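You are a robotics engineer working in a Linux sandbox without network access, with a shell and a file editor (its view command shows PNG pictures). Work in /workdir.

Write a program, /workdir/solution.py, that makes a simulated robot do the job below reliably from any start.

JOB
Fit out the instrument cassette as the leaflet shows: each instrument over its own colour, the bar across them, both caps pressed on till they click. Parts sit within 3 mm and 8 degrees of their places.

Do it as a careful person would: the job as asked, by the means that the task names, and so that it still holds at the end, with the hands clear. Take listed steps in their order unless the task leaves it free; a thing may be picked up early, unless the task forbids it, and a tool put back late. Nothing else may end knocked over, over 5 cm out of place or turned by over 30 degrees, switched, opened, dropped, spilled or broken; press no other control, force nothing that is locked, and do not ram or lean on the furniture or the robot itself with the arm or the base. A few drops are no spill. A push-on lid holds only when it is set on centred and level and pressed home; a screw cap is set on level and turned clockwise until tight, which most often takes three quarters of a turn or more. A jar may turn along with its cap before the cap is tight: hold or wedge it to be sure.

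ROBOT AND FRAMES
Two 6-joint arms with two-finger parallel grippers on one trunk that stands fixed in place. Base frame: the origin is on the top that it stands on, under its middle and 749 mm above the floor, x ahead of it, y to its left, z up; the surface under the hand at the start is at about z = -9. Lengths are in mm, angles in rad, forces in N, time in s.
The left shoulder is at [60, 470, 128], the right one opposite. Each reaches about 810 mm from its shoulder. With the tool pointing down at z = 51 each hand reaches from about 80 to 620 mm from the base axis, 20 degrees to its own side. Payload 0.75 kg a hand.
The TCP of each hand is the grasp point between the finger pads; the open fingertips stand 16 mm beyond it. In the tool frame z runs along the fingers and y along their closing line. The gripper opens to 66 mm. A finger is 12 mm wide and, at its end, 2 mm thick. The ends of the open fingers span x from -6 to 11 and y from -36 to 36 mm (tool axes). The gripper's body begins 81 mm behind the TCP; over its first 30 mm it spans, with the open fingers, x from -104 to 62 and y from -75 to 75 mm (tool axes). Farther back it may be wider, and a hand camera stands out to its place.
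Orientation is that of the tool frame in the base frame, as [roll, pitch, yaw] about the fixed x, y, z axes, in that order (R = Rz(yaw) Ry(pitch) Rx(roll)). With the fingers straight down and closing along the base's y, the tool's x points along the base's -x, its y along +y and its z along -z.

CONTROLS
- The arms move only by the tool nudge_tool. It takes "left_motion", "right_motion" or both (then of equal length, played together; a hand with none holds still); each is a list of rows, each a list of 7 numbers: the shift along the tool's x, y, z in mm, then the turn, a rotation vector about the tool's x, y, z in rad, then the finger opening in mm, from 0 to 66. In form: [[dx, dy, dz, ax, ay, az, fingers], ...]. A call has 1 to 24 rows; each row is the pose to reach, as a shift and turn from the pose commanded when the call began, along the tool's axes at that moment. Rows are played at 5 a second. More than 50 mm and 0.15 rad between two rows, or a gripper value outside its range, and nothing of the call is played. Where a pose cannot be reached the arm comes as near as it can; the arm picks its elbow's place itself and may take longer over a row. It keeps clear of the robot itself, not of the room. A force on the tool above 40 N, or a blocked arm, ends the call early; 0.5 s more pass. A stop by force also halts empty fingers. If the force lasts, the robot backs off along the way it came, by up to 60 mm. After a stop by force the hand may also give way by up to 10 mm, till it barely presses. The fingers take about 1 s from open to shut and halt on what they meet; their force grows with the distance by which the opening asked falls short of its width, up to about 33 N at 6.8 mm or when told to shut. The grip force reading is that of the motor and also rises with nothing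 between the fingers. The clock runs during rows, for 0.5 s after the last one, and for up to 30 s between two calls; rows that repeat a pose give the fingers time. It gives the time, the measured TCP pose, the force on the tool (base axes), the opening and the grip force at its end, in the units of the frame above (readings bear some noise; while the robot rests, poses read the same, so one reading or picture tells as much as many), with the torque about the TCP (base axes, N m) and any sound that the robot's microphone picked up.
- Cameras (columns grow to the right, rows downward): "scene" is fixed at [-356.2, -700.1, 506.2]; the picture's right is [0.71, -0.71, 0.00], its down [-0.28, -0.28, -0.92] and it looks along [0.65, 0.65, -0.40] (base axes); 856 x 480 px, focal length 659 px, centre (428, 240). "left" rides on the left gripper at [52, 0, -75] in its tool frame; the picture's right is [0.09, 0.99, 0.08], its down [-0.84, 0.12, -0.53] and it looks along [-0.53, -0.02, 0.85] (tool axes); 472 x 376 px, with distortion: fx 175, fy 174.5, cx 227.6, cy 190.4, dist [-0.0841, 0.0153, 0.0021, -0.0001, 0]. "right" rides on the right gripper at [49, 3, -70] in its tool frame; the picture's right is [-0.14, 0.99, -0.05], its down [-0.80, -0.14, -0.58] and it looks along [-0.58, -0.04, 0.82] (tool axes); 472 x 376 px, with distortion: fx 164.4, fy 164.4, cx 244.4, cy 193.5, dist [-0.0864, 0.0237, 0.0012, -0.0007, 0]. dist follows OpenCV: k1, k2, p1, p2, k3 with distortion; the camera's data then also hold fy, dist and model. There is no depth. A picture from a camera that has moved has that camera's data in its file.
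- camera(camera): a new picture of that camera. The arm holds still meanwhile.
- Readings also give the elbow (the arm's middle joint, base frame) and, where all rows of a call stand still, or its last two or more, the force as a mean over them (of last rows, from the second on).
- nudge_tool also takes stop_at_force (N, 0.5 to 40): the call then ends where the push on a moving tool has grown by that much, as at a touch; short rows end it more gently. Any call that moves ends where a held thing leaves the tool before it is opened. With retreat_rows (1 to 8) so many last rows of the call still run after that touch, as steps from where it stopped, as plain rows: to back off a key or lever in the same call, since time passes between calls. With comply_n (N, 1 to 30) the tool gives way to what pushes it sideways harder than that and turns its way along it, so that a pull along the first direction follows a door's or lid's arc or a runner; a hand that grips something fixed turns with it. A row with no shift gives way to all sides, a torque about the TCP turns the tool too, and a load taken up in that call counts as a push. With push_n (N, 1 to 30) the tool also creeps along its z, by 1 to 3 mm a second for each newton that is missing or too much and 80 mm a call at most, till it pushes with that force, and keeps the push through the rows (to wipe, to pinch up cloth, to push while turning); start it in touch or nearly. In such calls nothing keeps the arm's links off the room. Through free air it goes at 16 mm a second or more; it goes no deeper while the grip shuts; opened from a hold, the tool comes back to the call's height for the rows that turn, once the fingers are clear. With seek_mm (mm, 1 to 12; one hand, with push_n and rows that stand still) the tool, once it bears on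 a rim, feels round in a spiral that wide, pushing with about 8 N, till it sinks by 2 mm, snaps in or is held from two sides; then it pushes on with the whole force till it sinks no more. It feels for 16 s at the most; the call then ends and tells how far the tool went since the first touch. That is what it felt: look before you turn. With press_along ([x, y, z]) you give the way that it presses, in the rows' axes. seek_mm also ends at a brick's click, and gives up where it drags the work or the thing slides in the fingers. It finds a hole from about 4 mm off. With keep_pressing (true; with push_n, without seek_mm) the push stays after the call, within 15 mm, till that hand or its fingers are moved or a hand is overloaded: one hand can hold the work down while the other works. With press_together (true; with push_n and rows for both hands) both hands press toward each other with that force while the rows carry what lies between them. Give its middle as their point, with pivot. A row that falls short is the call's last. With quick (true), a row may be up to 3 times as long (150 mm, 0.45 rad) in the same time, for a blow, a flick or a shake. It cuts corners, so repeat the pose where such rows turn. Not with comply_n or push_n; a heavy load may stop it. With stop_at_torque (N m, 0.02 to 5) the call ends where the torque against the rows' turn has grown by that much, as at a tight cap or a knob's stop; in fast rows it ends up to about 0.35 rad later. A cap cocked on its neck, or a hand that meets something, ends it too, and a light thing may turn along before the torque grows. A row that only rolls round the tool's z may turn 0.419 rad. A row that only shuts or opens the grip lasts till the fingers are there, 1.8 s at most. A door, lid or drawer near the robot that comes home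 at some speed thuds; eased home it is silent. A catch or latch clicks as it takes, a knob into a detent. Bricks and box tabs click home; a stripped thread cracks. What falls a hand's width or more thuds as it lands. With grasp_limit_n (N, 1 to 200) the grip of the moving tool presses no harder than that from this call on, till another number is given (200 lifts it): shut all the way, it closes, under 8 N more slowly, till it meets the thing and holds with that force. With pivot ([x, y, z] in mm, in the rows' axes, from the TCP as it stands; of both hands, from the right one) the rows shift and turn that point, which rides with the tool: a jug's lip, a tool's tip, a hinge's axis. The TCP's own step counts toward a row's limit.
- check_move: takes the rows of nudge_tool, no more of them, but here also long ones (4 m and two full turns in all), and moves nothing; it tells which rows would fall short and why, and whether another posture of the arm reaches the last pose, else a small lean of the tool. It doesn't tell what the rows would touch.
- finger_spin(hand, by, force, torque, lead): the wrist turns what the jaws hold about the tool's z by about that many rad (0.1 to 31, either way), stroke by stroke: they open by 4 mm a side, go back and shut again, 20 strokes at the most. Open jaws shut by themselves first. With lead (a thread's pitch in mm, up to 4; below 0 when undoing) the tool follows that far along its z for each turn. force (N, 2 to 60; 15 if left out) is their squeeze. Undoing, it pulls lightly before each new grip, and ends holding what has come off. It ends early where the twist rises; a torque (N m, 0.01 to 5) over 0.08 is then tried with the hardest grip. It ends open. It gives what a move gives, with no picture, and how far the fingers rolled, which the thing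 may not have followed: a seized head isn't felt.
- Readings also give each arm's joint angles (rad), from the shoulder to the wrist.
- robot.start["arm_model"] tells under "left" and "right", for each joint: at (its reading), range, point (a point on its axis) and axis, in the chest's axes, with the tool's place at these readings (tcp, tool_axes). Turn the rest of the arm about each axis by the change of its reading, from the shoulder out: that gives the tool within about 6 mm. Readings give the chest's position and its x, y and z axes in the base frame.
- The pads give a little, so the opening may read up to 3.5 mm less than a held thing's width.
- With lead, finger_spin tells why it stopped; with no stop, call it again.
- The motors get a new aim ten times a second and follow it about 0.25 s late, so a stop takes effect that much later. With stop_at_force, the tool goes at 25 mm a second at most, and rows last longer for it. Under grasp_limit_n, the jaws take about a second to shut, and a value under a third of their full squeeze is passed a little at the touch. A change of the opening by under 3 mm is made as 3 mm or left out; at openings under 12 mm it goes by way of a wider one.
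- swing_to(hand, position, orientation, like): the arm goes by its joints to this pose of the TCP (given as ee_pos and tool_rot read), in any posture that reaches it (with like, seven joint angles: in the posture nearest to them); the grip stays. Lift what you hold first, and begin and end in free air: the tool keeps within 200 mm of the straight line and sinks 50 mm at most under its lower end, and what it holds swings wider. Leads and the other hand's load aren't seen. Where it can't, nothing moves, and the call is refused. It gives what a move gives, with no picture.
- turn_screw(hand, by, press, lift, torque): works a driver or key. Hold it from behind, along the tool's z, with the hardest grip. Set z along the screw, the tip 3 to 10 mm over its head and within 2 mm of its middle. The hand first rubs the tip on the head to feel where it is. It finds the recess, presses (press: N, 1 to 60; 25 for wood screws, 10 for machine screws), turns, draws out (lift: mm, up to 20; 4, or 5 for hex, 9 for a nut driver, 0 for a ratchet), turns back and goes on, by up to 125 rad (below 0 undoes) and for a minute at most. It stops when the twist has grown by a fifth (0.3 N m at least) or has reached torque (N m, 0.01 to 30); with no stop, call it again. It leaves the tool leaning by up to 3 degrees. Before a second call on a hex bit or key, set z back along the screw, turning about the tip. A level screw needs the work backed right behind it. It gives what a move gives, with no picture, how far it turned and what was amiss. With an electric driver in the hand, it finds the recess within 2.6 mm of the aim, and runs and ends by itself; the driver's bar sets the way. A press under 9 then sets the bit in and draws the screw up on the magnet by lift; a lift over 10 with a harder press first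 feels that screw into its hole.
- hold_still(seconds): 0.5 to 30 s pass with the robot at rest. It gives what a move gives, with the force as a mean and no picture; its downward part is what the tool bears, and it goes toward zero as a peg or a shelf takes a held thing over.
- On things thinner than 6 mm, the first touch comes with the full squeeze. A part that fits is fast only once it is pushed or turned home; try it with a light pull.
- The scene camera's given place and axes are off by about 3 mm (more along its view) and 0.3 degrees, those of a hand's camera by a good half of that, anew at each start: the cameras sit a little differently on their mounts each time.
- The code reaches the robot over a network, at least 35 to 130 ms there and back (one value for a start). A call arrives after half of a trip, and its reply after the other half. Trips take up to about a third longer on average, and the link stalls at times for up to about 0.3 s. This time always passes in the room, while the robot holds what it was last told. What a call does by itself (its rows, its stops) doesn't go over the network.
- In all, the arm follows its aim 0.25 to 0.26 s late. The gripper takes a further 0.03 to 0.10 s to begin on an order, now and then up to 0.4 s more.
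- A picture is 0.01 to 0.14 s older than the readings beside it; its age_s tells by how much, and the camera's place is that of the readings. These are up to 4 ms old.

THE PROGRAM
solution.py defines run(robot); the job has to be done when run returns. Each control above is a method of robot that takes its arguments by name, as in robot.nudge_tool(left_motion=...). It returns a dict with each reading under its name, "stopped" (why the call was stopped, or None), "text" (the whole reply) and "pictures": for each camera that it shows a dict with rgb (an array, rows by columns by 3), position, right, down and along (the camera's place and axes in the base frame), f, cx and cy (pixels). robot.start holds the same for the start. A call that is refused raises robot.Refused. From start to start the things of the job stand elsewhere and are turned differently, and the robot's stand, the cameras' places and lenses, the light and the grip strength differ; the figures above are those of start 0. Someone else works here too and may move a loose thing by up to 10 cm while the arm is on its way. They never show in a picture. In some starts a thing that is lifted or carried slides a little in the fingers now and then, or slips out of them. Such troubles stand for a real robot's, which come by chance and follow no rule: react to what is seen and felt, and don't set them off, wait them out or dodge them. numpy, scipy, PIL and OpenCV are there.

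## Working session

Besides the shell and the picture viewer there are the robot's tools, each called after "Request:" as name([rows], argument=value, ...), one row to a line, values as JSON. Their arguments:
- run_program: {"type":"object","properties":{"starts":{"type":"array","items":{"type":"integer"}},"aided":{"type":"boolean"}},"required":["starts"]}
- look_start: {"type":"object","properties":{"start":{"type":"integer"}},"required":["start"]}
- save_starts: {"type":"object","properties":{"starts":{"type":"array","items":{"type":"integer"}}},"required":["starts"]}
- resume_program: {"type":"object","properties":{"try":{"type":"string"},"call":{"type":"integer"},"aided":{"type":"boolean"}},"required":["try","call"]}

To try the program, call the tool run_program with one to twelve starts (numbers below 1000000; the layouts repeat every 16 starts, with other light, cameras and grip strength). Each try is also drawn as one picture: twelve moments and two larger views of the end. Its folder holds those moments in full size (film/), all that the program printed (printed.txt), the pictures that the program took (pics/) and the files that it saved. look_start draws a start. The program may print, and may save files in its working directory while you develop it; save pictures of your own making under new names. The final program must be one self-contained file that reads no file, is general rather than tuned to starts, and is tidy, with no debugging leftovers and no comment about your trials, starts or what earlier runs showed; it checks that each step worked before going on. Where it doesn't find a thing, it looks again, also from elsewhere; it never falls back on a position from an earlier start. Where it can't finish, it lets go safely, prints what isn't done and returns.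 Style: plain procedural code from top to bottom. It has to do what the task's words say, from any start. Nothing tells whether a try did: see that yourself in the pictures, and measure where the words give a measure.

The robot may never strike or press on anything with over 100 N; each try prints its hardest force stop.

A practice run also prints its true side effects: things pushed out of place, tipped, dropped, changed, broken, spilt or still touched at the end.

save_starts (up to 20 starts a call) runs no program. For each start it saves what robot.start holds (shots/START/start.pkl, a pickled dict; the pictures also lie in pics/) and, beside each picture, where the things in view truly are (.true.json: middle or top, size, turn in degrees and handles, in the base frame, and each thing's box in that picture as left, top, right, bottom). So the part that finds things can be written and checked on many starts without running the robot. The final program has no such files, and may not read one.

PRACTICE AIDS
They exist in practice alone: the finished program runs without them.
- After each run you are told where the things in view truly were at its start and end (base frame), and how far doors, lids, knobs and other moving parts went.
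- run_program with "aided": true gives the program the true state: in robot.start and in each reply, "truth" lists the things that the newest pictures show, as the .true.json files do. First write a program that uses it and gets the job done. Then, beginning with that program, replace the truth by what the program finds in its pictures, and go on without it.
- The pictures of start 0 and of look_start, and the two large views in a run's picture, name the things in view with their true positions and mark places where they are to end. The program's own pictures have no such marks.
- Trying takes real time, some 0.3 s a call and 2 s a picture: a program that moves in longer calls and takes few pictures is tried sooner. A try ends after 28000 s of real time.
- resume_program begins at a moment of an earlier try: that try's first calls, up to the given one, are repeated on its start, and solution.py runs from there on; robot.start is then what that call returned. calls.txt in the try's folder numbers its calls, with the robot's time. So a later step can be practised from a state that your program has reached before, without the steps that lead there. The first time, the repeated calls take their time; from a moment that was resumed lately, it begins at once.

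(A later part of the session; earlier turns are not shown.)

```bash
cd /workdir && wc -l src/*.py solution.py && cd dev && python3 sm.py 33 | head -120
```

```text
   100 src/00_head.py
   117 src/10_geometry.py
   124 src/20_motion.py
    88 src/30_camera.py
   197 src/40_cassette.py
   202 src/50_obstacles.py
   136 src/55_outline.py
   202 src/60_parts.py
   193 src/65_plan.py
   132 src/68_look.py
   225 src/70_handle.py
   108 src/90_run.py
  1824 solution.py
  3648 total
start 34 681 cpu 41.89
bar  582 r2.0 o97 n85 h88-48 ch1 hops1 d0/1 C136 0.4 -0.3 2.5 -8 18 -4 s52
start 36 718 cpu 44.79
comb 191 refu3 l4.9 o97 n97 h89-85 ch1 hops3 d0/1 C52 0.7 0.2 -0.5 -0 2 6 s96
pot  538 r0.5 o89 n1 !the pot has moved
pot  550 L126(376 -126 0 -0.0 -0.0 1.0 93) r0.5 o95 n90 h78-67 ch1 hops1 d0/-0 C136 -0.7 -0.2 -0.1 -6 -58 -0 s90
start 37 764 cpu 52.93
pot  504 r8.6 o95 n84 !the fingers missed the pot
pot  529 L126(594 -150 0 0.0 0.0 1.0 99) r3.4 o91 n96 h89-74 ch2 hops1 d1/1 C136 0.4 -0.3 -0.3 0 -27 0 s90
bar  619 r2.4 o97 n94 !the right arm stopped: stopped in row 7 (right hand): the held thing l
bar  638 L140(312 -205 0 -0.0 -0.0 1.0 99) r2.3 o93 n82 h83-51 ch2 hops1 d4/4 C151 -0.9 0.9 1.9 -11 -24 -5 s51
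start 39 927 cpu 63.25
comb 219 r2.3 o99 n92 h79-76 ch3 hops12 !the comb does not go into its place
comb 291 L55(407 -165 0 0.0 -0.0 1.0 94) r2.3 o99 n96 h89-83 ch2 !the right arm cannot reach that far
comb 369 L64(409 -165 0 -0.0 -0.0 1.0 97) r2.7 o99 n96 h86-74 ch1 hops1 d-0/0 C75 0.5 -0.1 0.5 -3 -2 2 s87
pot  750 r0.9 o89 n70 h42-42 ch0 hops1 d0/0 C152 0.5 0.3 0.2 10 16 -0 s77
bar  786 r2.5 o73 n67 h73-44 ch2 hops10 d2/1 C164 1.2 -0.9 0.8 3 13 1 s54
start 40 1232 cpu 84.04
comb 173 l0.0 o99 n1 !the comb has moved
comb 184 L39(165 -68 0 0.0 0.0 1.0 99) refu10 r1.1 o99 n98 h92-75 ch2 hops1 d-1/-1 C50 -0.1 0.1 0.4 -1 0 -1 s93
blac 521 l1.7 o93 n90 h94-44 ch1 hops1 d1/0 C114 0.6 -1.3 2.3 0 -8 -5 s48 !the black does not sit right
blac 551 L116(410 -203 0 0.0 0.0 1.0 65) L120(384 -98 23 0.0 -0.0 1.0 57) L138(293 -626 0 -0.0 -0.0 1.0 68) L142(405 -628 0 0.0 0.0 1.0 66) L146(410 -202 0 0.0 0.0 1.0 64) L150(384 -98 23 -0.0 0.0 1.0 58) L154(351 -15 14 0.0 -0.0 1.0 60) L158(409 -202 1 -0.0 -0.0 1.0 61) L176(294 -625 0 -0.0 -0.0 1.0 71) L180(389 -628 0 0.0 0.0 1.0 63) L184(409 -203 0 0.0 0.0 1.0 63) L188(353 -16 15 -0.0 0.0 1.0 64)
bar  1066 r0.9 o76 n70 h89-40 ch1 hops1 d0/0 C220 1.1 -0.2 1.6 -5 11 -8 s62
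cap  1166 trav-7 l2.1 o94 n96 h70-69 ch2 hops1 d3/3 P18:18N snap
start 42 669 cpu 38.23
bar  566 r0.9 o98 n95 h84-38 ch1 hops1 d0/-0 C137 0.8 -0.2 2.0 7 19 3 s59
start 44 799 cpu 69.27
comb 213 r1.4 o100 n98 !the right arm stopped: stopped in row 7 (right hand): the held thing l
comb 230 L48(428 -72 0 0.0 -0.0 1.0 98) r1.8 o99 n97 !the right arm stopped: stopped in row 7 (right hand): the held thing l
comb 275 L55(430 -72 0 0.0 -0.0 1.0 98) r2.1 o99 n98 h92-82 ch1 hops1 d-1/0 C66 0.6 -0.4 -0.1 -2 -3 3 s95
bar  656 r1.4 o74 n74 !the right arm stopped: stopped in row 6 (right hand): the held thing l
bar  676 L147(370 -241 0 -0.0 -0.0 1.0 96) r1.4 o76 n76 h85-46 ch1 hops1 d1/1 C158 -0.6 0.2 2.1 6 -21 -4 s58
cap  766 trav0 l0.8 o91 n93 h60-60 ch1 hops1 d-0/-0 P15:19N snap
start 46 715 cpu 41.99
bur  510 r0.2 o98 n83 h76-51 ch1 hops1 d-1/-1 C122 -0.1 -0.2 -2.2 -0 -16 -1 s92
start 48 709 cpu 43.95
bar  595 r0.9 o88 n46 h85-44 ch1 hops1 d0/1 C139 1.0 -1.0 -0.4 14 10 3 s57
start 51 695 cpu 39.54
start 57 702 cpu 48.39
purp 400 l1.5 o98 n94 h85-56 ch1 hops1 d1/1 C99 2.0 -0.3 0.3 -0 -1 9 s83
pot  545 r0.5 o77 n65 h68-43 ch1 hops1 d0/0 C128 0.2 0.7 0.1 -12 -58 0 s88
bar  585 r0.9 o85 n76 h85-40 ch1 hops1 d-0/-1 C136 0.4 -0.7 -0.6 4 23 -5 s48
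start 65 740 cpu 62.28
bar  543 r1.6 o89 n83 h87-57 ch2 hops1 d4/3 C136 0.1 -1.1 2.3 8 17 -3 s60
cap  619 refu1 l68.0 o77 n72
cap  656 L145(194 552 0 -0.0 0.0 1.0 86) refu7 l0.8 o94 n87 h66-48 ch1 hops1 d-1/-1 P9:16N snap
```

```bash
cd /workdir && cat src/00_head.py src/10_geometry.py src/20_motion.py src/30_camera.py
```

```text
"""Fit out the instrument cassette: combs, instruments, accessories, bar, caps.

The arms are soft and misread their joints, so each is first calibrated against the
perforated floor of the cassette. The hand cameras then survey the table. Every part is
measured close up, gripped, measured again in the fingers, lined up with its place,
lowered till it is seated, and checked after the fingers have let go.

Poses are 4 x 4 matrices in mm. The world is the base frame with z = 0 on the table.
The cassette's frame lies in the middle of its floor, with x toward the pockets.
"""
import collections
import functools
import itertools
import pickle, time, traceback  #DBG

import cv2
import numpy as np
from scipy.optimize import linear_sum_assignment
from scipy.spatial import ConvexHull, cKDTree
from scipy.spatial.transform import Rotation

# The robot.
SIDES = {"left": 1, "right": -1}
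SHOULDER = np.array([60, 470, 128.1])
UPPER_ARM = np.array([59.5, 0, 300])
FOREARM = 300
WRIST_TO_TCP = 199.8
TCP_TO_TIP = 16
JOINT_LOW = np.array([-2.9, -1.7, 0.45, -1.4, 0.25, -3.0])
JOINT_HIGH = np.array([2.9, 1.17, 2.95, 1.4, 2.15, 3.0])
JOINT_LAG = np.array([[-1.5, -36, -14, -2, -6, -3], [1.5, -1, 2, 2, 5, 3]]) / 1000  # going down, up
WIDE_OPEN, PICK_GAP, NARROW_GAP, RELEASE_GAP, SLIDE_GAP = 66, 16, 7, 8, 30
PITCHES = (0, 0.17, -0.17, 0.33, -0.33, 0.47, -0.47, 0.6, -0.6, -0.75)  # about the closing line
LEANS = (0, 0.15, -0.15, 0.3, -0.3, 0.45, -0.45)  # along the closing line
# Sections of a finger: tool z, its span in x, its span in y beyond half the opening.
FINGER = np.array([(16, -4, 6, 0, 1.5), (0, -9, 10, 1, 8), (-20, -15, 14, 2, 16),
                   (-38, -22, 19, 3.5, 23), (-52, -26, 28, 4, 25), (-68, -22, 22, 4, 25)])
# The hand's rail, camera, bracket and wrist, as spans along the tool's x, y and z.
HAND_BODY = [((-30, 30), (-75, 75), (-105, -70)), ((30, 66), (-24, 24), (-110, -68)),
             ((-115, -30), (-24, 24), (-135, -88)), ((-42, 42), (-42, 42), (-240, -110))]
# Points of the tool, and how far the robot keeps each of them from the axis of the arm's base.
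KEEP_OUT = np.array([(0, 37, -26, 137), (0, -37, -26, 137), (0, 16, -87, 157), (0, -16, -87, 157)])
# Expected size of an arm's errors: joint zeros, camera shift and turn, base shift and tilt.
ARM_ERRORS = np.array([0.05] * 6 + [1.5, 1.5, 2.5] + [0.003] * 3 + [2, 2, 2] + [0.008] * 2)

# The cassette, at a kit scale of 1.
HOLE_PITCH = np.array([6.734, 6.863])
HOLE_COUNT = np.array([40, 23])
FIRST_HOLE = np.array([-131.3, -75.25])
FLOOR_HEIGHT = 4
SLOTS = -104.8 + 26 * np.arange(7)
PATCH_ROW = 63.5
COMB_ROW = 32.9
POSTS = (-130.8, 77.2)
POCKETS = {"dispenser": (114.6, -55.8, 0), "bur holder": (114.6, 0, 0), "pot": (114.6, 55.9, 0)}
INSTRUMENT_SEAT, BAR_SEAT, CAP_SEAT = 9.5, 21, 34
RAIL_TOP, RIM_TOP, POST_TOP = 5, 8, 42.5

# The parts: length, width and height; the spans of their hue (degrees), saturation and
# brightness against the table; the mix of red, green and blue that sets them off.
Kind = collections.namedtuple("Kind", "size hues saturations values contrast")
HANDLE = (108, 11, 11)
KINDS = {
    "comb": Kind((184.7, 13.3, 20.3), (168, 196), (0.36, 1), (0.2, 1.5), (-2.4, 1, 1)),
    "red": Kind(HANDLE, (-1, 13), (0.56, 1), (0.5, 4), (1, -1.2, 0)),
    "orange": Kind(HANDLE, (20, 34), (0.74, 1), (0.7, 4), (1, 0, -1)),
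    "yellow": Kind(HANDLE, (42, 58), (0.62, 1), (0.6, 4), (0, 1, -1)),
    "green": Kind(HANDLE, (112, 150), (0.38, 1), (0.35, 4), (-1.7, 1.5, 0)),
    "blue": Kind(HANDLE, (208, 236), (0.45, 1), (0.4, 4), (-1.2, 0, 1)),
    "purple": Kind(HANDLE, (260, 296), (0.34, 1), (0.35, 4), (0, -1.5, 1.3)),
    "bur holder": Kind((35.2, 20.5, 27.8), (-27, -10), (0.4, 1), (0.4, 4), (1.3, -1.5, 0)),
    "bar": Kind((223, 15.3, 11.4), (-180, 180), (0, 0.15), (0.2, 0.69), (-0.8, -0.8, -0.8)),
    "black": Kind(HANDLE, (-180, 180), (0, 0.25), (0, 0.48), (-1, -1, -1)),
    "pot": Kind((28.2, 28.2, 33), (17, 33), (0.68, 1), (0.3, 4), (1, 0, -1.2)),
    "dispenser": Kind((26.5, 26.5, 31.3), (10, 65), (0.06, 0.24), (1.05, 4), (1.2, 0.6, -0.6)),
    "cap": Kind((19.4, 19.4, 15.5), (10, 65), (0.06, 0.24), (0.95, 4), (1.2, 0.6, -0.6)),
}
INSTRUMENTS = ("red", "orange", "yellow", "green", "blue", "purple", "black")
LONG = ("comb", "bar", *INSTRUMENTS)
WHITE, GREY, ROUND = ("dispenser", "cap"), ("bar", "black"), ("pot", "cap")
SHADES = np.array([(0.5, 2), (0.5, 0), (0.5, -2)])  # from red, green and blue to light and warmth
# The bends of the instruments' tips, the same at both ends. The red one has its mirror at +x.
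BENT_TIP = (72, 78 - 4j)
TIPS = {"orange": (66, 78 - 5.5j), "yellow": (66, 72.5 - 4j, 78 + 3j), "green": (66, 72 + 2.7j, 77.5 - 2.7j)}
# Where a hole, a ring or the burs mark one face of a part.
MARKS = {"bar": (104, 0, 11.4), "bur holder": (0, 0, 33.5), "cap": (0, 0, 0), "dispenser": (0, 0, 31.3), "pot": (0, 0, 33)}
RACK_HEIGHT, CARRY_HEIGHT, SLIDE = 13.5, 62, 60
TEETH = (-65, -39, -13, 13, 39, 65)
SHARP_EDGE = 0.2
MAP_CELL = 2.0

ARMS = {}  # by hand: command, joints, opening, lags and errors
WORLD = {}  # robot, latest reply, kit scale, cassette, leaflet and parts
LOG = []  #DBG


def note(*items):  #DBG
    LOG.append(("note", WORLD["reply"]["time_s"], " ".join(np.array2string(np.asarray(i), precision=2, suppress_small=True, max_line_width=200) if isinstance(i, (np.ndarray, float)) else str(i) for i in items)))  #DBG


# ---------------------------------------------------------------- geometry

def pose(shift=(0, 0, 0), turn=(0, 0, 0)):
    matrix = np.eye(4)
    matrix[:3, :3] = cv2.Rodrigues(np.array(turn, float))[0]
    matrix[:3, 3] = shift
    return matrix


def inverse(matrix):
    return np.linalg.inv(matrix)


def apply(matrix, points):
    return np.asarray(points, float) @ matrix[:3, :3].T + matrix[:3, 3]


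def turn_of(matrix):
    return Rotation.from_matrix(matrix[:3, :3]).as_rotvec()


def yaw_of(matrix):
    return np.arctan2(matrix[1, 0], matrix[0, 0])


def raised(matrix, height):
    return pose((0, 0, height)) @ matrix


def length(vectors):
    return np.linalg.norm(vectors, axis=-1)


def levelled(matrix):
    return pose(matrix[:3, 3], (0, 0, yaw_of(matrix)))


def upright(matrix):
    return matrix[2, 2] > 0.9


def tips_of(tool):
    return apply(tool, (0, 0, TCP_TO_TIP))


def pointing_down(point, yaw=0.0, lean=(0, 0)):
    """A tool pose at point, its wrist leaning toward x and y by the given angles."""
    return pose(point, (-lean[1], lean[0], 0)) @ pose(turn=(0, 0, yaw)) @ np.diag([-1, 1, -1, 1])


def solve(residuals, spread, rounds=3, start=None):
    """Robust least squares for unknowns that are expected to be within spread of zero."""
    spread = np.asarray(spread, float)
    unit = np.eye(len(spread))
    x = np.zeros(len(spread)) if start is None else start / spread
    for _ in range(rounds):
        misfit = residuals(x * spread)
        slopes = np.array([residuals((x + 1e-4 * e) * spread) - misfit for e in unit]) / 1e-4
        weighted = slopes / (1 + (misfit / max(2.5, 3 * np.median(abs(misfit)))) ** 2)
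        x -= np.linalg.solve(weighted @ slopes.T + unit, weighted @ misfit + x)
    return x * spread


def shoulder(hand):
    return SHOULDER * (1, SIDES[hand], 1)


def forward_kinematics(hand, q):
    return (pose(shoulder(hand), (0, 0, q[0])) @ pose(turn=(0, q[1], 0))
            @ pose(UPPER_ARM, (0, q[2], 0)) @ pose((0, 0, FOREARM), (0, 0, q[3]))
            @ pose(turn=(0, q[4], 0)) @ pose((0, 0, WRIST_TO_TCP), (0, 0, q[5])))


def inverse_kinematics(hand, tool):
    """Joint angles for a tool pose; the elbow comes out straight where it is too far."""
    x, y, z = tool[:3, 3] - WRIST_TO_TCP * tool[:3, 2] - shoulder(hand)
    upper, crook = length(UPPER_ARM), np.arctan2(UPPER_ARM[0], UPPER_ARM[2])
    cosine = (x * x + y * y + z * z - upper ** 2 - FOREARM ** 2) / (2 * upper * FOREARM)
    bend = np.arccos(np.clip(cosine, -1, 1))
    waist = np.arctan2(y, x)
    slope = (np.arctan2(np.hypot(x, y), z)
             - np.arctan2(FOREARM * np.sin(bend), upper + FOREARM * np.cos(bend)))
    wrist = pose(turn=(0, -slope - bend, 0)) @ pose(turn=(0, 0, -waist)) @ tool
    return np.array([waist, slope - crook, bend + crook, np.arctan2(wrist[1, 2], wrist[0, 2]),
                     np.arccos(np.clip(wrist[2, 2], -1, 1)), np.arctan2(wrist[2, 1], -wrist[2, 0])])


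def arm_base(hand, errors, table):
    centre = shoulder(hand)
    return pose(centre + errors[12:15] - (0, 0, table), (*errors[15:], 0)) @ pose(-centre)


def tool_pose(hand, joints=None):
    """Where the tool truly is at these joint readings, by default the present ones."""
    arm = ARMS[hand]
    joints = arm["joints"] if joints is None else joints
    return (arm_base(hand, arm["errors"], WORLD["table"])
            @ forward_kinematics(hand, joints + arm["errors"][:6]))


def joints_for(hand, tool):
    """The joint readings at which the tool truly has this pose."""
    errors = ARMS[hand]["errors"]
    base = arm_base(hand, errors, WORLD["table"])
    return inverse_kinematics(hand, inverse(base) @ tool) - errors[:6]


def reachable(hand, tool, margin=0.06):
    joints = joints_for(hand, tool)
    return np.all(joints > JOINT_LOW + margin) and np.all(joints < JOINT_HIGH - margin)


def box(size, shift=(0, 0, 0)):
    """The corners of a box that stands on the middle of its bottom."""
    return np.array(list(itertools.product((-0.5, 0.5), (-0.5, 0.5), (0, 1)))) * size + shift


# ---------------------------------------------------------------- motion

class Setback(Exception):
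    """A step went wrong in a way that a fresh attempt may put right."""


def take_readings(reply, restart=False):
    """Note a reply's joint angles. After a stop, commands go on from about the measured poses."""
    WORLD["reply"] = reply
    WORLD["clicks"] += "snap" in str(reply.get("heard"))
    for hand, arm in ARMS.items():
        turn = Rotation.from_euler("xyz", reply[hand + "_tool_rot"]).as_rotvec()
        to_tool, mirror = inverse(pose(reply[hand + "_ee_pos"], turn)), -SIDES[hand]
        joints = np.delete(reply[hand + "_joint angles"], 2) * (mirror, 1, 1, mirror, 1, mirror)

        def misfit(x):
            miss = to_tool @ forward_kinematics(hand, joints + x)
            return np.r_[miss[:3, 3] / 0.12, turn_of(miss) / 0.0009]

        arm["joints"] = joints + solve(misfit, [0.0007] * 6, rounds=2)
        if restart:
            arm.update(command=arm["joints"], adrift=True)


def renew_command(hand):
    """Command the present pose outright, so that further moves start from a known command."""
    aim = forward_kinematics(hand, ARMS[hand]["command"])
    take_readings(WORLD["robot"].swing_to(
        hand=hand, position=aim[:3, 3].tolist(), like=WORLD["reply"][hand + "_joint angles"],
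        orientation=Rotation.from_matrix(aim[:3, :3]).as_euler("xyz").tolist()))
    ARMS[hand]["adrift"] = False


def rows_for(hand, commands, opening):
    """The arguments of a call that takes a hand through these joint commands."""
    origin, rows, last = inverse(forward_kinematics(hand, ARMS[hand]["command"])), [], np.zeros(3)
    for joints in commands:
        move = origin @ forward_kinematics(hand, joints)
        turn = turn_of(move)
        last = turn if length(turn - last) < np.pi else turn * (1 - 2 * np.pi / length(turn))
        rows.append(np.r_[move[:3, 3], last, opening].tolist())
    return {hand + "_motion": rows}


def holds(hand, width):
    """Whether the shut fingers have something this wide between them."""
    return -4.5 < WORLD["reply"][hand + "_gripper_width"] - width < 1.8


def drive(hand, commands, opening=None, step=45, rest=0):
    """Move through joint commands, in rows of at most step mm, then rest for some rows."""
    arm = ARMS[hand]
    arm["opening"] = arm["opening"] if opening is None else opening
    path = [arm["command"]]
    for goal in commands:
        start = path[-1]
        trace = [forward_kinematics(hand, q) for q in np.linspace(start, goal, 7)]
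        pieces = [inverse(a) @ b for a, b in zip(trace, trace[1:])]
        count = 1 + int(6 * max(max(length(p[:3, 3]) / step, length(turn_of(p)) / 0.14) for p in pieces))
        path += list(np.linspace(start, goal, count + 1)[1:])
    path = path[1:] + path[-1:] * rest
    while path:
        reply = WORLD["robot"].nudge_tool(**rows_for(hand, path[:24], arm["opening"]))
        arm["command"], path = path[:24][-1], path[24:]
        stop = reply["stopped"] or ("out of reach" in reply["text"] and "out of reach")
        take_readings(reply, restart=bool(stop))
        LOG.append(("move", hand, arm["command"], arm["joints"], {k: v for k, v in reply.items() if k != "pictures"}))  #DBG
        if reply.get("heard"): note("heard", reply["heard"])  #DBG
        if stop:
            raise Setback(f"the {hand} arm stopped: {stop}")
        if arm["load"] and not holds(hand, arm["load"]["width"]):
            raise Setback(f"the {hand} hand lost its part")


def lags(hand, q):
    """By how much each joint trails its command when it goes down and when it goes up."""
    return ARMS[hand]["lag"] * (1, 0.6 * (np.sin(q[1] + 0.2) + np.sin(q[1] + q[2])), 1, 1, 1, 1)


def follow(hand, poses, opening=None, step=45, free=True):
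    """Move through true tool poses, leading each joint by what friction makes it lag.

    After a move through free air, what is still missing corrects those lags.
    """
    arm = ARMS[hand]
    joints, lead, commands = arm["joints"], arm["command"] - arm["joints"], []
    for tool in poses:
        if not reachable(hand, tool, margin=0):
            raise Setback(f"the {hand} arm cannot reach that far")
        goal = joints_for(hand, tool)
        moving, way = abs(goal - joints) > 0.0015, (goal > joints).astype(int)
        for q in (joints, goal) if abs(goal - joints).max() > 0.02 else (goal,):
            lead = np.where(moving, lags(hand, q)[way, range(6)], lead)
            commands.append(q + lead)
        joints = goal
    drive(hand, commands, opening, step, rest=1 + int(abs(joints - arm["joints"]).max() > 0.1))
    if free and not arm["adrift"]:
        arm["lag"][way, range(6)] += 0.2 * moving * np.clip(joints - arm["joints"], -0.015, 0.015)
    LOG.append(("goal", hand, joints, poses[-1], tool_pose(hand)))  #DBG


def settle(hand, tool, tolerance):
    """Go gently to a pose, aiming off by a share of each miss; return the last miss."""
    aim = tool
    for _ in range(3):
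        follow(hand, [aim], step=15, free=False)
        miss = tips_of(tool_pose(hand)) - tips_of(tool)
        if length(miss) < tolerance or miss[2] > 8:
            break
        aim = pose(-0.4 * np.clip(miss, -4, 4)) @ aim
    note("settle", _ + 1, miss)  #DBG
    return miss


def relax(hand):
    """Stop pressing on anything, without moving."""
    joints = ARMS[hand]["joints"]
    drive(hand, [joints + lags(hand, joints).mean(0)], step=10)


def set_fingers(hand, opening):
    drive(hand, [], opening, rest=3)


# ---------------------------------------------------------------- pictures

def camera_pose(picture, errors, table):
    hand = picture["hand"]
    return (arm_base(hand, errors, table) @ forward_kinematics(hand, picture["joints"] + errors[:6])
            @ ARMS[hand]["mount"] @ pose(errors[6:9], errors[9:12]))


def stated_pose(picture):
    axes = np.column_stack([picture["right"], picture["down"], picture["along"]])
    return pose(picture["position"], turn_of(axes))


def look(hand):
    """A picture from a hand's camera, with the camera's true pose as its "view"."""
    arm = ARMS[hand]
    reply = WORLD["robot"].camera(camera=hand)
    picture = dict(reply["pictures"][hand], hand=hand, width=WORLD["reply"][hand + "_gripper_width"])
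    picture["joints"] = inverse_kinematics(hand, stated_pose(picture) @ inverse(arm["mount"]))
    picture["view"] = camera_pose(picture, arm["errors"], WORLD["table"])
    picture["tool"] = tool_pose(hand, picture["joints"])
    picture["id"] = sum(e[0] == "pic" for e in LOG)  #DBG
    LOG.append(("pic", dict(picture), reply.get("truth")))  #DBG
    picture["free"] = free_of_fingers(picture)
    picture["colour"] = balanced(picture)
    return picture


def project(picture, points):
    """Pixels of points given in the camera's frame; far outside where they are not in view."""
    depth = np.maximum(points[..., 2], 1e-3)
    x, y = points[..., 0] / depth, points[..., 1] / depth
    r2 = np.minimum(x * x + y * y, 9)
    k1, k2, p1, p2, k3 = picture["dist"]
    gain = 1 + r2 * (k1 + r2 * (k2 + r2 * k3))
    column = picture["f"] * (x * gain + 2 * p1 * x * y + p2 * (r2 + 2 * x * x)) + picture["cx"]
    row = picture["fy"] * (y * gain + p1 * (r2 + 2 * y * y) + 2 * p2 * x * y) + picture["cy"]
    return np.where(r2[..., None] < 9, np.stack([column, row], -1) - 0.5, -1e4)


def rays(picture, pixels):
    """Directions of pixels in the camera's frame, scaled to a depth of 1."""
    lens = np.array([[picture["f"], 0, picture["cx"] - 0.5],
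                     [0, picture["fy"], picture["cy"] - 0.5], [0, 0, 1]])
    flat = cv2.undistortPointsIter(np.asarray(pixels, float).reshape(-1, 1, 2), lens,
                                   np.array(picture["dist"], float), None, None, (3, 30, 1e-6))
    return np.c_[flat[:, 0], np.ones(len(flat))]


def sample(image, pixels, outside=0):
    pixels = pixels.astype(np.float32)
    return cv2.remap(image, pixels[..., 0], pixels[..., 1], cv2.INTER_CUBIC, borderValue=outside)


def log_light(picture, pixels):
    return np.log(np.maximum(sample(picture["colour"], pixels).mean(2), 0) + 0.15)


def free_of_fingers(picture):
    """An image that is 1 where the fingers leave the view free."""
    free = np.pad(np.ones(np.subtract(picture["rgb"].shape[:2], 4), np.float32), 2)
    to_camera = inverse(picture["view"]) @ picture["tool"]
    for side in (-1, 1):
        sections = [[(x, side * (picture["width"] / 2 + y), z) for x in (x0, x1) for y in (y0, y1)]
                    for z, x0, x1, y0, y1 in FINGER]
        for front, back in zip(sections, sections[1:]):
            pixels = project(picture, apply(to_camera, front + back))
            hull = cv2.convexHull(np.int32(16 * pixels[pixels[:, 0] > -1e3]))
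            cv2.fillConvexPoly(free, hull, 0, shift=4)
    free[int(picture["cy"] + 0.6 * picture["fy"]):] = 0
    return cv2.erode(free, np.ones((3, 3)))


def balanced(picture):
    """The picture's colours, scaled so that the table, as this camera has seen it, is (1, 1, 1)."""
    rgb, arm = picture["rgb"].astype(np.float32) + 1, ARMS[picture["hand"]]
    light = rgb.mean(2)
    tints = rgb / light[..., None]
    table = apply(inverse(picture["view"]), np.dstack(np.meshgrid(range(100, 470, 15), range(-450, 550, 15), 0)))
    pixels = project(picture, table)
    seen = (sample(picture["free"], pixels) > 0.9) & (length(table) < 2 * picture["view"][2, 3])
    arm["tints"] = np.vstack([arm["tints"], sample(tints, pixels)[seen]])[:20000]
    tint = np.median(arm["tints"], axis=0)
    lit = (picture["free"] > 0) & (light > 0.6 * np.percentile(light[picture["free"] > 0], 80))
    bare = lit & (length(tints - tint) < 0.08)
    return rgb / np.float32(tint * np.median(light[bare if bare.any() else lit]))
```

```bash
cd /workdir && cat src/40_cassette.py src/50_obstacles.py
```

```text
# ---------------------------------------------------------------- the cassette

def find_holes(picture, view):
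    """Small dark round spots, as points on the cassette's floor seen from view in its frame."""
    reach = np.arange(-170, 170, 0.5)
    xs, ys = view[0, 3] + 60 * view[0, 2] + reach, view[1, 3] + 60 * view[1, 2] + reach
    floor = np.dstack(np.meshgrid(xs, ys, 0))
    grey = np.log(picture["rgb"].mean(2, dtype=np.float32) + 8)
    flat = sample(grey, project(picture, apply(inverse(view), floor)))
    spots = cv2.GaussianBlur(flat, (0, 0), 3.6) - cv2.GaussianBlur(flat, (0, 0), 1.8)
    peaks = (spots == cv2.dilate(spots, np.ones((7, 7)))) & (spots > 0.015) & (flat > 3)
    j, i = np.add(np.nonzero(peaks[1:-1, 1:-1]), 1)
    xx = spots[j, i + 1] + spots[j, i - 1] - 2 * spots[j, i] - 1e-9
    yy = spots[j + 1, i] + spots[j - 1, i] - 2 * spots[j, i] - 1e-9
    xy = (spots[j + 1, i + 1] + spots[j - 1, i - 1] - spots[j + 1, i - 1] - spots[j - 1, i + 1]) / 4
    holes = np.c_[xs[i] - (spots[j, i + 1] - spots[j, i - 1]) / (4 * xx),
                  ys[j] - (spots[j + 1, i] - spots[j - 1, i]) / (4 * yy)]
    return holes[xx * yy - xy ** 2 > 0.22 * (xx + yy) ** 2]


def hole_kinds(cells):
    """For cells of the grid: 1 where a hole lies open, -1 where none shows, else 0."""
    x, y = np.moveaxis(FIRST_HOLE + cells * HOLE_PITCH, -1, 0)
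    y, by_slots = abs(y), abs(x - SLOTS[3]) < 95
    covered = (abs(y - 41) < 3) | ((y > 51) & (abs((x - SLOTS[0] + 13) % 26 - 13) < 9))
    outside = np.any((cells < 0) | (cells >= HOLE_COUNT), axis=-1)
    none = outside | (by_slots & covered) | ((x > 92) & (abs(y - 14) < 3))
    return np.where(none, -1, ~(by_slots & (y > 44)))


def count_off(picture, view, cells):
    """The whole number of cells by which a grid fit is off, going by holes and colour patches."""
    scale = WORLD["scale"]
    shifts = np.array(list(itertools.product(range(-30, 31), range(-22, 23))))
    surprise = length((view - inverse(WORLD["cassette"]) @ picture["view"])[:2, 3] + shifts * HOLE_PITCH * scale)
    doubt = (hole_kinds(cells + shifts[:, None]) < 0).sum(1) + 3.5 * np.log(0.5 + np.minimum(surprise, 25))
    likely = np.argsort(doubt)[:60]
    edges = np.array([(1, -0.5), (1, 0.5), (-1, -0.5), (-1, 0.5), (-0.5, 1), (0.5, 1), (-0.5, -1), (0.5, -1)])
    middles = np.array(list(itertools.product(SLOTS, (-PATCH_ROW, PATCH_ROW))))
    light = []
    for margin in (-2.5, 2.5):
        spots = (middles[:, None] + edges * np.add((10.5, 15.5), margin)).reshape(-1, 2)
        spots = np.pad(spots - shifts[likely, None] * HOLE_PITCH, ((0, 0), (0, 0), (0, 1))) * scale
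        light.append(sample(picture["rgb"].min(2), project(picture, apply(inverse(view), spots))))
    doubt = doubt[likely] - 0.5 * (light[1] > 1.3 * light[0] + 8).sum(1)
    picture["votes"] = shifts[likely[doubt.argmin()]], np.sort(doubt)[:2].round(), len(cells)  #DBG
    return shifts[likely[doubt.argmin()]]


def locate_cassette(picture, rough=False):
    """The camera's pose in the cassette's frame, from the grid of holes in its floor, or None.

    Unless rough, the camera's height and tilt are trusted and few holes suffice.
    """
    pitch, first = HOLE_PITCH * WORLD["scale"], FIRST_HOLE * WORLD["scale"]
    view = inverse(WORLD["cassette"]) @ picture["view"]
    holes = find_holes(picture, view)
    holes = holes[np.all(abs(holes) < (np.inf if rough else 8 - first), axis=1)]
    if len(holes) < 20:
        return None
    sight = apply(inverse(view), np.c_[holes, np.zeros(len(holes))])
    sight /= sight[:, 2:]
    crowd = cKDTree(holes).query_ball_point(holes, 15, return_length=True)
    seed = holes[np.argmax(np.minimum(crowd, 12) - length(holes - view[:2, 3]) / 40)]
    distance = length(holes - seed)

    # Turn, size and phase of the grid around the seed.
    radius = 20 if rough else 70
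    near = (holes - seed)[distance < radius] @ (1, 1j)
    zooms = np.arange(0.8, 1.25, 0.02) if rough else [1]
    tries = np.outer(zooms, np.exp(1j * np.arange(-0.75, 0.75, 0.4 / radius))).ravel()
    turned = np.outer(tries, near)
    waves = np.exp(2j * np.pi * np.dstack([turned.real, turned.imag]) / pitch).mean(1)
    best = abs(waves).sum(1).argmax()
    onto = first + pitch * np.round((seed - first) / pitch) - pitch * np.angle(waves[best]) / (2 * np.pi)
    view = pose((*-seed, 0)) @ view
    view[:3, 3] *= abs(tries[best])
    view = pose((*onto, 0), (0, 0, np.angle(tries[best]))) @ view

    # Fit the pose to ever more holes, then count off which holes they are.
    spread = [9, 9, 30, 0.1, 0.1, 0.1] if rough else [3, 3, 0.3, 0.001, 0.001, 0.03]
    for limit in (20, 30, 45, 70, 110, 400, None) if rough else (70, 400, None):
        down = sight @ view[:3, :3].T
        cells = (view[:2, 3] - down[:, :2] * view[2, 3] / down[:, 2:] - first) / pitch
        on_grid = length(cells - cells.round()) < (0.2 if limit else 0.1)
        cells = cells.round()
        if limit:
            on_grid &= distance < limit
        else:
            shift = count_off(picture, view, cells[on_grid])
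            view, cells = pose((*shift * pitch, 0)) @ view, cells + shift
            on_grid &= hole_kinds(cells) > 0
        if on_grid.sum() < (6 if limit else 80 if rough else 20):
            return None
        grid = np.c_[first + pitch * cells[on_grid], np.zeros(on_grid.sum())] - view[:3, 3]

        def misfit(x):
            seen = apply(inverse(pose(x[:3], x[3:])), grid) @ view[:3, :3]
            return (seen[:, :2] / seen[:, 2:] - sight[on_grid, :2]).ravel() * picture["f"] / 0.1

        x = solve(misfit, spread, rounds=2 if limit else 4)
        view = pose(view[:3, 3] + x[:3], x[3:]) @ pose(-view[:3, 3]) @ view
    picture["fit"] = [on_grid.sum()]  #DBG
    return view


def fit_errors(pictures):
    """Explain the cassette's pose in all these pictures; return each picture's misfit."""
    cassette, count = WORLD["cassette"], len(ARM_ERRORS)

    def unpack(x):
        errors = dict(zip(SIDES, x[5:].reshape(2, count)))
        return cassette @ pose((x[0], x[1], 0), (0, 0, x[2])), x[3], 1 + x[4], errors

    def misfit(x):
        place, table, scale, errors = unpack(x)
        rows = []
        for picture in pictures:
            view = inverse(place) @ camera_pose(picture, errors[picture["hand"]], table)
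            turn = view[:3, :3] @ picture["located"][:3, :3].T
            rows += [(view[:3, 3] - picture["located"][:3, 3] * scale) / 0.2,
                     turn[(2, 0, 1), (1, 2, 0)] / 0.0007]
        return np.ravel(rows)

    start = np.r_[0, 0, 0, WORLD["table"], WORLD["scale"] - 1, ARMS["left"]["errors"], ARMS["right"]["errors"]]
    x = solve(misfit, np.r_[300, 300, 1, 15, 0.04, ARM_ERRORS, ARM_ERRORS], 4, start)
    WORLD["cassette"], WORLD["table"], WORLD["scale"], errors = unpack(x)
    for hand in SIDES:
        ARMS[hand]["errors"] = errors[hand]
    return abs(misfit(x)).reshape(-1, 6).max(1)


def drawn_in(hand, tool, margin=0.12):
    """The pose, moved toward the shoulder as far as is needed to reach it."""
    toward = (shoulder(hand) - tool[:3, 3]) * (1, 1, 0)
    for share in np.arange(0, 0.6, 0.02):
        if reachable(hand, pose(toward * share) @ tool, margin):
            break
    return pose(toward * share) @ tool


def sight_cassette(hand, tool, pictures):
    """Look at the cassette from a tool pose and improve the calibration with what is seen."""
    follow(hand, [drawn_in(hand, tool)])
    picture = look(hand)
    view = locate_cassette(picture, rough=True)
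    if view is None:
        note("no cassette", picture["id"])  #DBG
        return False
    view[:3, 3] /= WORLD["scale"]
    pictures.append(dict(picture, located=view))
    m = fit_errors(pictures)
    note("cal", picture["id"], picture["votes"], picture["fit"][0], m.max(), m[-1], WORLD["scale"], WORLD["table"])  #DBG
    return True


def calibrate():
    """Find the cassette and, from views of it all round, the errors of both arms."""
    # Aim along and across the cassette, lean ahead and to the hand's side, yaw, distance.
    views = [(60, 0, 0, 0.1, 0, 100), (70, -30, -0.45, 0, 1.5, 90), (10, 0, -0.25, 0.5, 3.1, 110),
             (90, -40, 0.2, 0.1, 3.1, 85), (90, -30, -0.1, -0.3, 1.5, 85),
             (40, 20, -0.4, 0.3, 0, 85), (-30, 0, -0.2, 0.55, -1.5, 130), (90, 10, 0, 0, -1.5, 80)]
    pictures = []
    for hand, side in SIDES.items():
        for x, y in ((300, 80), (300, 200), (300, -40), (200, 120), (390, 120)):
            if sight_cassette(hand, pointing_down((x, y * side + 50 * (side < 0), 120)), pictures):
                break
        else:
            raise RuntimeError("the cassette was not found")
        for along, across, ahead, aside, yaw, distance in views:
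            aim = apply(WORLD["cassette"], (-along * side, across, 0))
            tool = pointing_down(aim, -yaw * side, (ahead, aside * side)) @ pose((-15, 0, -distance))
            sight_cassette(hand, tool, pictures)
        follow(hand, [drawn_in(hand, raised(tool_pose(hand), 70))])
        park(hand)
    misfits = fit_errors(pictures)
    note("misfits", misfits, WORLD["cassette"][:3, 3], np.degrees(yaw_of(WORLD["cassette"])))  #DBG
    for h in SIDES: note(h, ARMS[h]["errors"] * np.where(ARM_ERRORS < 1, 1000, 1))  #DBG
    LOG.append(("cal", [(p["id"], p["located"]) for p in pictures], {k: v for k, v in WORLD.items() if k not in ("robot", "reply")}, {h: dict(a) for h, a in ARMS.items()}))  #DBG
    return pictures


def slot_colours(pictures):
    """The instruments in the order of the colour patches that these pictures of the cassette show."""
    patches = np.array([[(x, y, 0) for x in SLOTS] for y in (-PATCH_ROW, PATCH_ROW)])
    colours = []
    for picture in pictures:
        pixels = project(picture, apply(inverse(picture["located"]), patches))
        colours.append(np.where(sample(picture["free"], pixels)[..., None] > 0.9, sample(picture["colour"], pixels), np.nan))
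    colours = np.nanmedian(np.vstack(colours), axis=0, keepdims=True)
    hue, saturation, value = cv2.cvtColor(colours, cv2.COLOR_RGB2HSV)[0].T
    note("patches", hue, saturation, value)  #DBG
    match = [(kind != "black") * saturation * value ** 0.5 * np.cos(np.radians(hue - np.mean(KINDS[kind].hues)))
             for kind in INSTRUMENTS]
    return [INSTRUMENTS[i] for i in linear_sum_assignment(np.transpose(match), maximize=True)[1]]


# ---------------------------------------------------------------- obstacles

def stereo_points(first, second):
    """World points of the corners that two pictures from nearby places share."""
    greys = [cv2.cvtColor(picture["rgb"], cv2.COLOR_RGB2GRAY) for picture in (first, second)]
    corners = cv2.goodFeaturesToTrack(greys[0], 900, 0.01, 4)
    if corners is None:
        return np.zeros((0, 3))
    origin, ray = first["view"][:3, 3], rays(first, corners) @ first["view"][:3, :3].T
    guess = project(second, apply(inverse(second["view"]), origin + 330 * ray)).astype(np.float32)
    tracked, found, _ = cv2.calcOpticalFlowPyrLK(*greys, corners, guess[:, None].copy(), winSize=(11, 11),
                                                 maxLevel=2, flags=cv2.OPTFLOW_USE_INITIAL_FLOW)
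    other = rays(second, tracked) @ second["view"][:3, :3].T
    across = np.cross(ray, other)
    depth = (np.cross(second["view"][:3, 3] - origin, other) * across).sum(1) / (length(across) ** 2 + 1e-12)
    points = origin + ray * depth[:, None]
    miss = length(project(second, apply(inverse(second["view"]), points)) - tracked[:, 0])
    return points[(found[:, 0] > 0) & (miss < 0.6) & (depth > 140) & (depth < 600)]


def find_leaflets(points):
    """The leaning sheets among these points, each as the corners of a wedge that holds it."""
    points = points[(points[:, 2] > 45) & (points[:, 2] < 330) & (points[:, 0] > 380)]
    chance, wedges = np.random.default_rng(0), []
    while len(points) >= 25:
        terms, sheet = np.c_[np.ones(len(points)), points[:, 1:]], np.zeros(len(points), bool)
        for _ in range(400):
            three = chance.choice(len(points), 3, replace=False)
            plane = np.linalg.lstsq(terms[three], points[three, 0], rcond=None)[0]
            on = abs(terms @ plane - points[:, 0]) < 10
            ys = np.sort(points[on, 1])
            gaps = ys[:-1][np.diff(ys) > 70] + 1
            on &= np.searchsorted(gaps, points[:, 1]) == np.searchsorted(gaps, points[three[0], 1])
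            if abs(plane[1]) < 0.8 and -0.1 < plane[2] < 1 and on.sum() > sheet.sum():
                sheet = on
        if sheet.sum() < 25:
            break
        plane = np.linalg.lstsq(terms[sheet], points[sheet, 0], rcond=None)[0]
        ends = points[sheet, 1].min() - 25, points[sheet, 1].max() + 25
        wedges.append([(plane @ (1, y, z) + back, y, z) for y in ends for z in (0, 300) for back in (0, 300)])
        note("leaflet", sheet.sum(), len(points), plane, np.array(ends), points[sheet, 2].max())  #DBG
        points = points[(points[:, 1] < ends[0]) | (points[:, 1] > ends[1])]
    return wedges


def look_ahead(hand):
    """Stereo points of what stands behind the work area on this hand's side."""
    side, pictures = SIDES[hand], []
    for y in (-25, -55):
        follow(hand, [pointing_down((360, y + 210 * side, 190), lean=(-1.05, 0))])
        pictures.append(look(hand))
    park(hand)
    return stereo_points(*pictures)


def table_edge(pictures):
    """A frame on the table's left edge, from the sharpest long line in these pictures."""
    best = 0, pose()
    for yaw in np.arange(-0.2, 0.2, 0.008):
        frame, ys = pose((300, 0, 0), (0, 0, yaw)), np.arange(520, 800, MAP_CELL)
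        grid, steps, total = apply(frame, np.dstack(np.meshgrid(range(-300, 260, 8), ys, 0))), 0, 1e-3
        for colours, weights in overhead_views(pictures, grid):
            shades = np.log(np.maximum(colours, 0) + 0.2) @ SHADES
            weights = weights[3:] * (weights[:-3] > 0) * np.any(grid[:-3, :, :2] > (185, 590), axis=2)
            steps += (np.clip(shades[3:] - shades[:-3], -0.1, 0.1) * weights[..., None]).sum(1)
            total += weights.sum(1)
        strength = length(steps) / (total + 0.3 * total.max())
        best = max(best, (strength.max(), frame @ pose((0, ys[strength.argmax()] + 3, 0))), key=lambda b: b[0])
    note("edge", best[0], best[1][:2, 3], yaw_of(best[1]))  #DBG
    return best[1]


def find_walls(pictures):
    """The walls to the left and ahead, as corners of boxes. They stand clear of the table and all on it."""
    edge = table_edge(pictures)
    inside = [apply(inverse(edge), part["place"][:3, 3]) + 58 for part in WORLD["parts"]]
    inside += [apply(inverse(edge), corner) - (17, 60, 0) for wedge in WORLD["leaflets"] for corner in wedge[2::4]]
    x, y, _ = np.max(inside + [(200, 14, 0)], axis=0)
    return [apply(edge, box((2000, 2000, 2000), shift)) for shift in ((0, y + 1000, -500), (x + 1000, -500, -500))]


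def fixtures():
    """The walls, the leaflets, the robot's pole and the bases of its arms, each as corners of a hull."""
    ring = np.exp(2j * np.pi * (np.arange(8) + 0.5) / 8)
    columns = [(0, 62, 150), (0, 35, 700)]
    columns += [(complex(*shoulder(hand)[:2]), *size) for hand in SIDES for size in ((106, 20), (72, 190))]
    columns = [[(c.real, c.imag, z) for c in centre + radius * ring for z in (0, top)] for centre, radius, top in columns]
    return WORLD["walls"] + WORLD["leaflets"] + columns


def rack_rails(parts):
    """The two rails on which the instruments lie side by side, each as corners of a box."""
    places = [part["place"] for part in parts if part["kind"] in INSTRUMENTS]
    if len(places) < 3:
        return []
    middles = np.array([place[:3, 3] for place in places])
    rack = min(places, key=lambda place: abs(apply(inverse(place), middles)[:, 0]).sum())
    across = apply(inverse(rack), middles)[:, 1]
    size, middle = (14, np.ptp(across) + 40, 9.5), (across.min() + across.max()) / 2
    return [apply(rack, box(size, (x * WORLD["scale"], middle, 0))) for x in (-40, 40)]


def cassette_box(size, shift=(0, 0, -FLOOR_HEIGHT)):
    return apply(WORLD["cassette"], box(size, shift) * WORLD["scale"])


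def occupied(but=None):
    """The hulls of the fixtures, the cassette and the known parts."""
    parts = [extent(part["kind"], part["place"], 3) for part in WORLD["parts"] if part is not but]
    return fixtures() + [cassette_box((296, 186, 23))] + parts


def note_obstacles(but=None):
    """Note the faces of all that the hand must miss, and how much extra room each one needs."""
    hulls = [extent(part["kind"], part["place"]) for part in WORLD["parts"] if part is not but]
    hulls += WORLD["rails"]
    hulls += [cassette_box(size, (x, 0, 0)) for x in POSTS for size in ((12, 12, BAR_SEAT), (8, 8, POST_TOP))]
    hulls += [cassette_box((5, 179, 23), (141.5 * side, 0, 0)) for side in (-1, 1)]
    hulls += [cassette_box((288, 5, 23), (0, 87 * side, 0)) for side in (-1, 1)]
    WORLD["obstacles"] = [(ConvexHull(hull), room) for group, room in ((hulls, 0), (fixtures(), 7)) for hull in group]


@functools.lru_cache(maxsize=None)
def hand_points(opening):
    """Points on the fingers and on the body of the hand, in its tool frame."""
    fingers = []
    for z in (*range(16, -30, -5), -38, -52, -68):
        spans = np.reshape([np.interp(-z, -FINGER[:, 0], column) for column in FINGER.T[1:]], (2, 2))
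        xs, ys = (np.linspace(a, b, 2 + int((b - a) / (7 if z > -30 else 20))) for a, b in spans)
        fingers += [(x, side * (opening / 2 + y), z) for side in (-1, 1) for x in xs for y in ys]
    body = [point for spans in HAND_BODY
            for point in itertools.product(*(np.linspace(a, b, 2 + (b - a) // 45) for a, b in spans))]
    return np.array(fingers), np.array(body)


def clearance(hand, tool, opening, load=()):
    """The room, up to 15 mm, that is left round the hand and the points of a load in it."""
    fingers, body = (apply(tool, points) for points in hand_points(round(opening)))
    q = joints_for(hand, tool)
    elbow = apply(pose(shoulder(hand), (0, 0, q[0])) @ pose(turn=(0, q[1], 0)), [(-22, -30, 320), (-22, 30, 320)])
    points = np.vstack([fingers, body, elbow, apply(tool, np.reshape(load, (-1, 3)))])
    guarded = apply(forward_kinematics(hand, q), KEEP_OUT[:, :3]) - (*shoulder(hand)[:2], 50)
    guarded[:, 2] = np.maximum(guarded[:, 2], 0)
    room = min(15, body[:, 2].min() - 20, *(length(guarded) - KEEP_OUT[:, 3] - 5))
    WORLD["tight"] = "wall/table"  #DBG
    low, high = points.min(0) - 25, points.max(0) + 25
    for hull, extra in WORLD["obstacles"]:
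        if np.all(hull.min_bound < high) and np.all(hull.max_bound > low):
            if (points @ hull.equations[:, :3].T + hull.equations[:, 3]).max(1).min() - extra < room: WORLD["tight"] = str(np.r_[hull.min_bound, hull.max_bound].astype(int)) + str((points @ hull.equations[:, :3].T + hull.equations[:, 3]).max(1).argmin()) + "/%d/%d" % (len(fingers), len(fingers) + len(body))  #DBG
            room = min(room, (points @ hull.equations[:, :3].T + hull.equations[:, 3]).max(1).min() - extra)
    return room


def keel(kind):
    """Points along the middle of a part's underside, from end to end."""
    return np.outer(np.linspace(-0.5, 0.5, 12), size_of(kind) * (1, 0, 0))


def travel(hand, goal, opening=None):
    """Go from a pose clear of the table to another, by the plainest way that is free."""
    if ARMS[hand]["adrift"]:
        renew_command(hand)
    start, width = tool_pose(hand), WORLD["reply"][hand + "_gripper_width"]
    load, routes = ARMS[hand]["load"], []
    load = apply(load["held"], keel(load["part"]["kind"])) if load else ()
    for height in (0, 110, 160):
        ends = [drawn_in(hand, raised(end, max(height - end[2, 3], 0))) for end in (start, goal)]
        middle = (ends[0][:3, 3] + ends[1][:3, 3]) / 2
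        detours = [[drawn_in(hand, pose((x, min(middle[1], 380), middle[2]) - end[:3, 3]) @ end) for end in ends] for x in (330, 250)]
        routes += [ends[:1] + detour + ends[1:] if height else detour for detour in [[]] + detours]
    rooms = []
    for route in routes:
        knots = [joints_for(hand, tool) for tool in (start, *route, goal)]
        steps = [q for a, b in zip(knots, knots[1:]) for q in np.linspace(a, b, 2 + int(length((a - b) * (9, 9, 9, 4, 4, 3))))]
        room = [clearance(hand, tool_pose(hand, q), max(width, opening or 0), load) for q in steps]
        rooms.append(min(room) if all(reachable(hand, tool, 0.02) for tool in route) else min(room) - 30)
        if rooms[-1] > min(8, room[0] - 2, room[-1] - 2):
            break
    if len(rooms) > 1 or rooms[0] < 8: note("travel", np.array(rooms))  #DBG
    if max(rooms) < 0: clearance(hand, tool_pose(hand, steps[np.argmin(room)]), max(width, opening or 0), load); note("tight", np.argmin(room), len(room), np.array(room)[[0, -1]], WORLD["tight"], start[:3, 3], goal[:3, 3])  #DBG
    if max(rooms) < min(-20, room[0] - 2):
        raise Setback(f"the {hand} arm has no free way")
    follow(hand, routes[np.argmax(rooms)] + [goal], opening)


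def parking(hand):
    return pointing_down((320, 370 * SIDES[hand], 210))


def park(hand):
    """Take a hand that is clear of the table to its own side."""
    travel(hand, parking(hand), WIDE_OPEN)
    renew_command(hand)


def take_turn(hand):
    """Get the other hand out of the way."""
    if WORLD["working"] != hand:
        park(WORLD["working"])
    WORLD["working"] = hand
```

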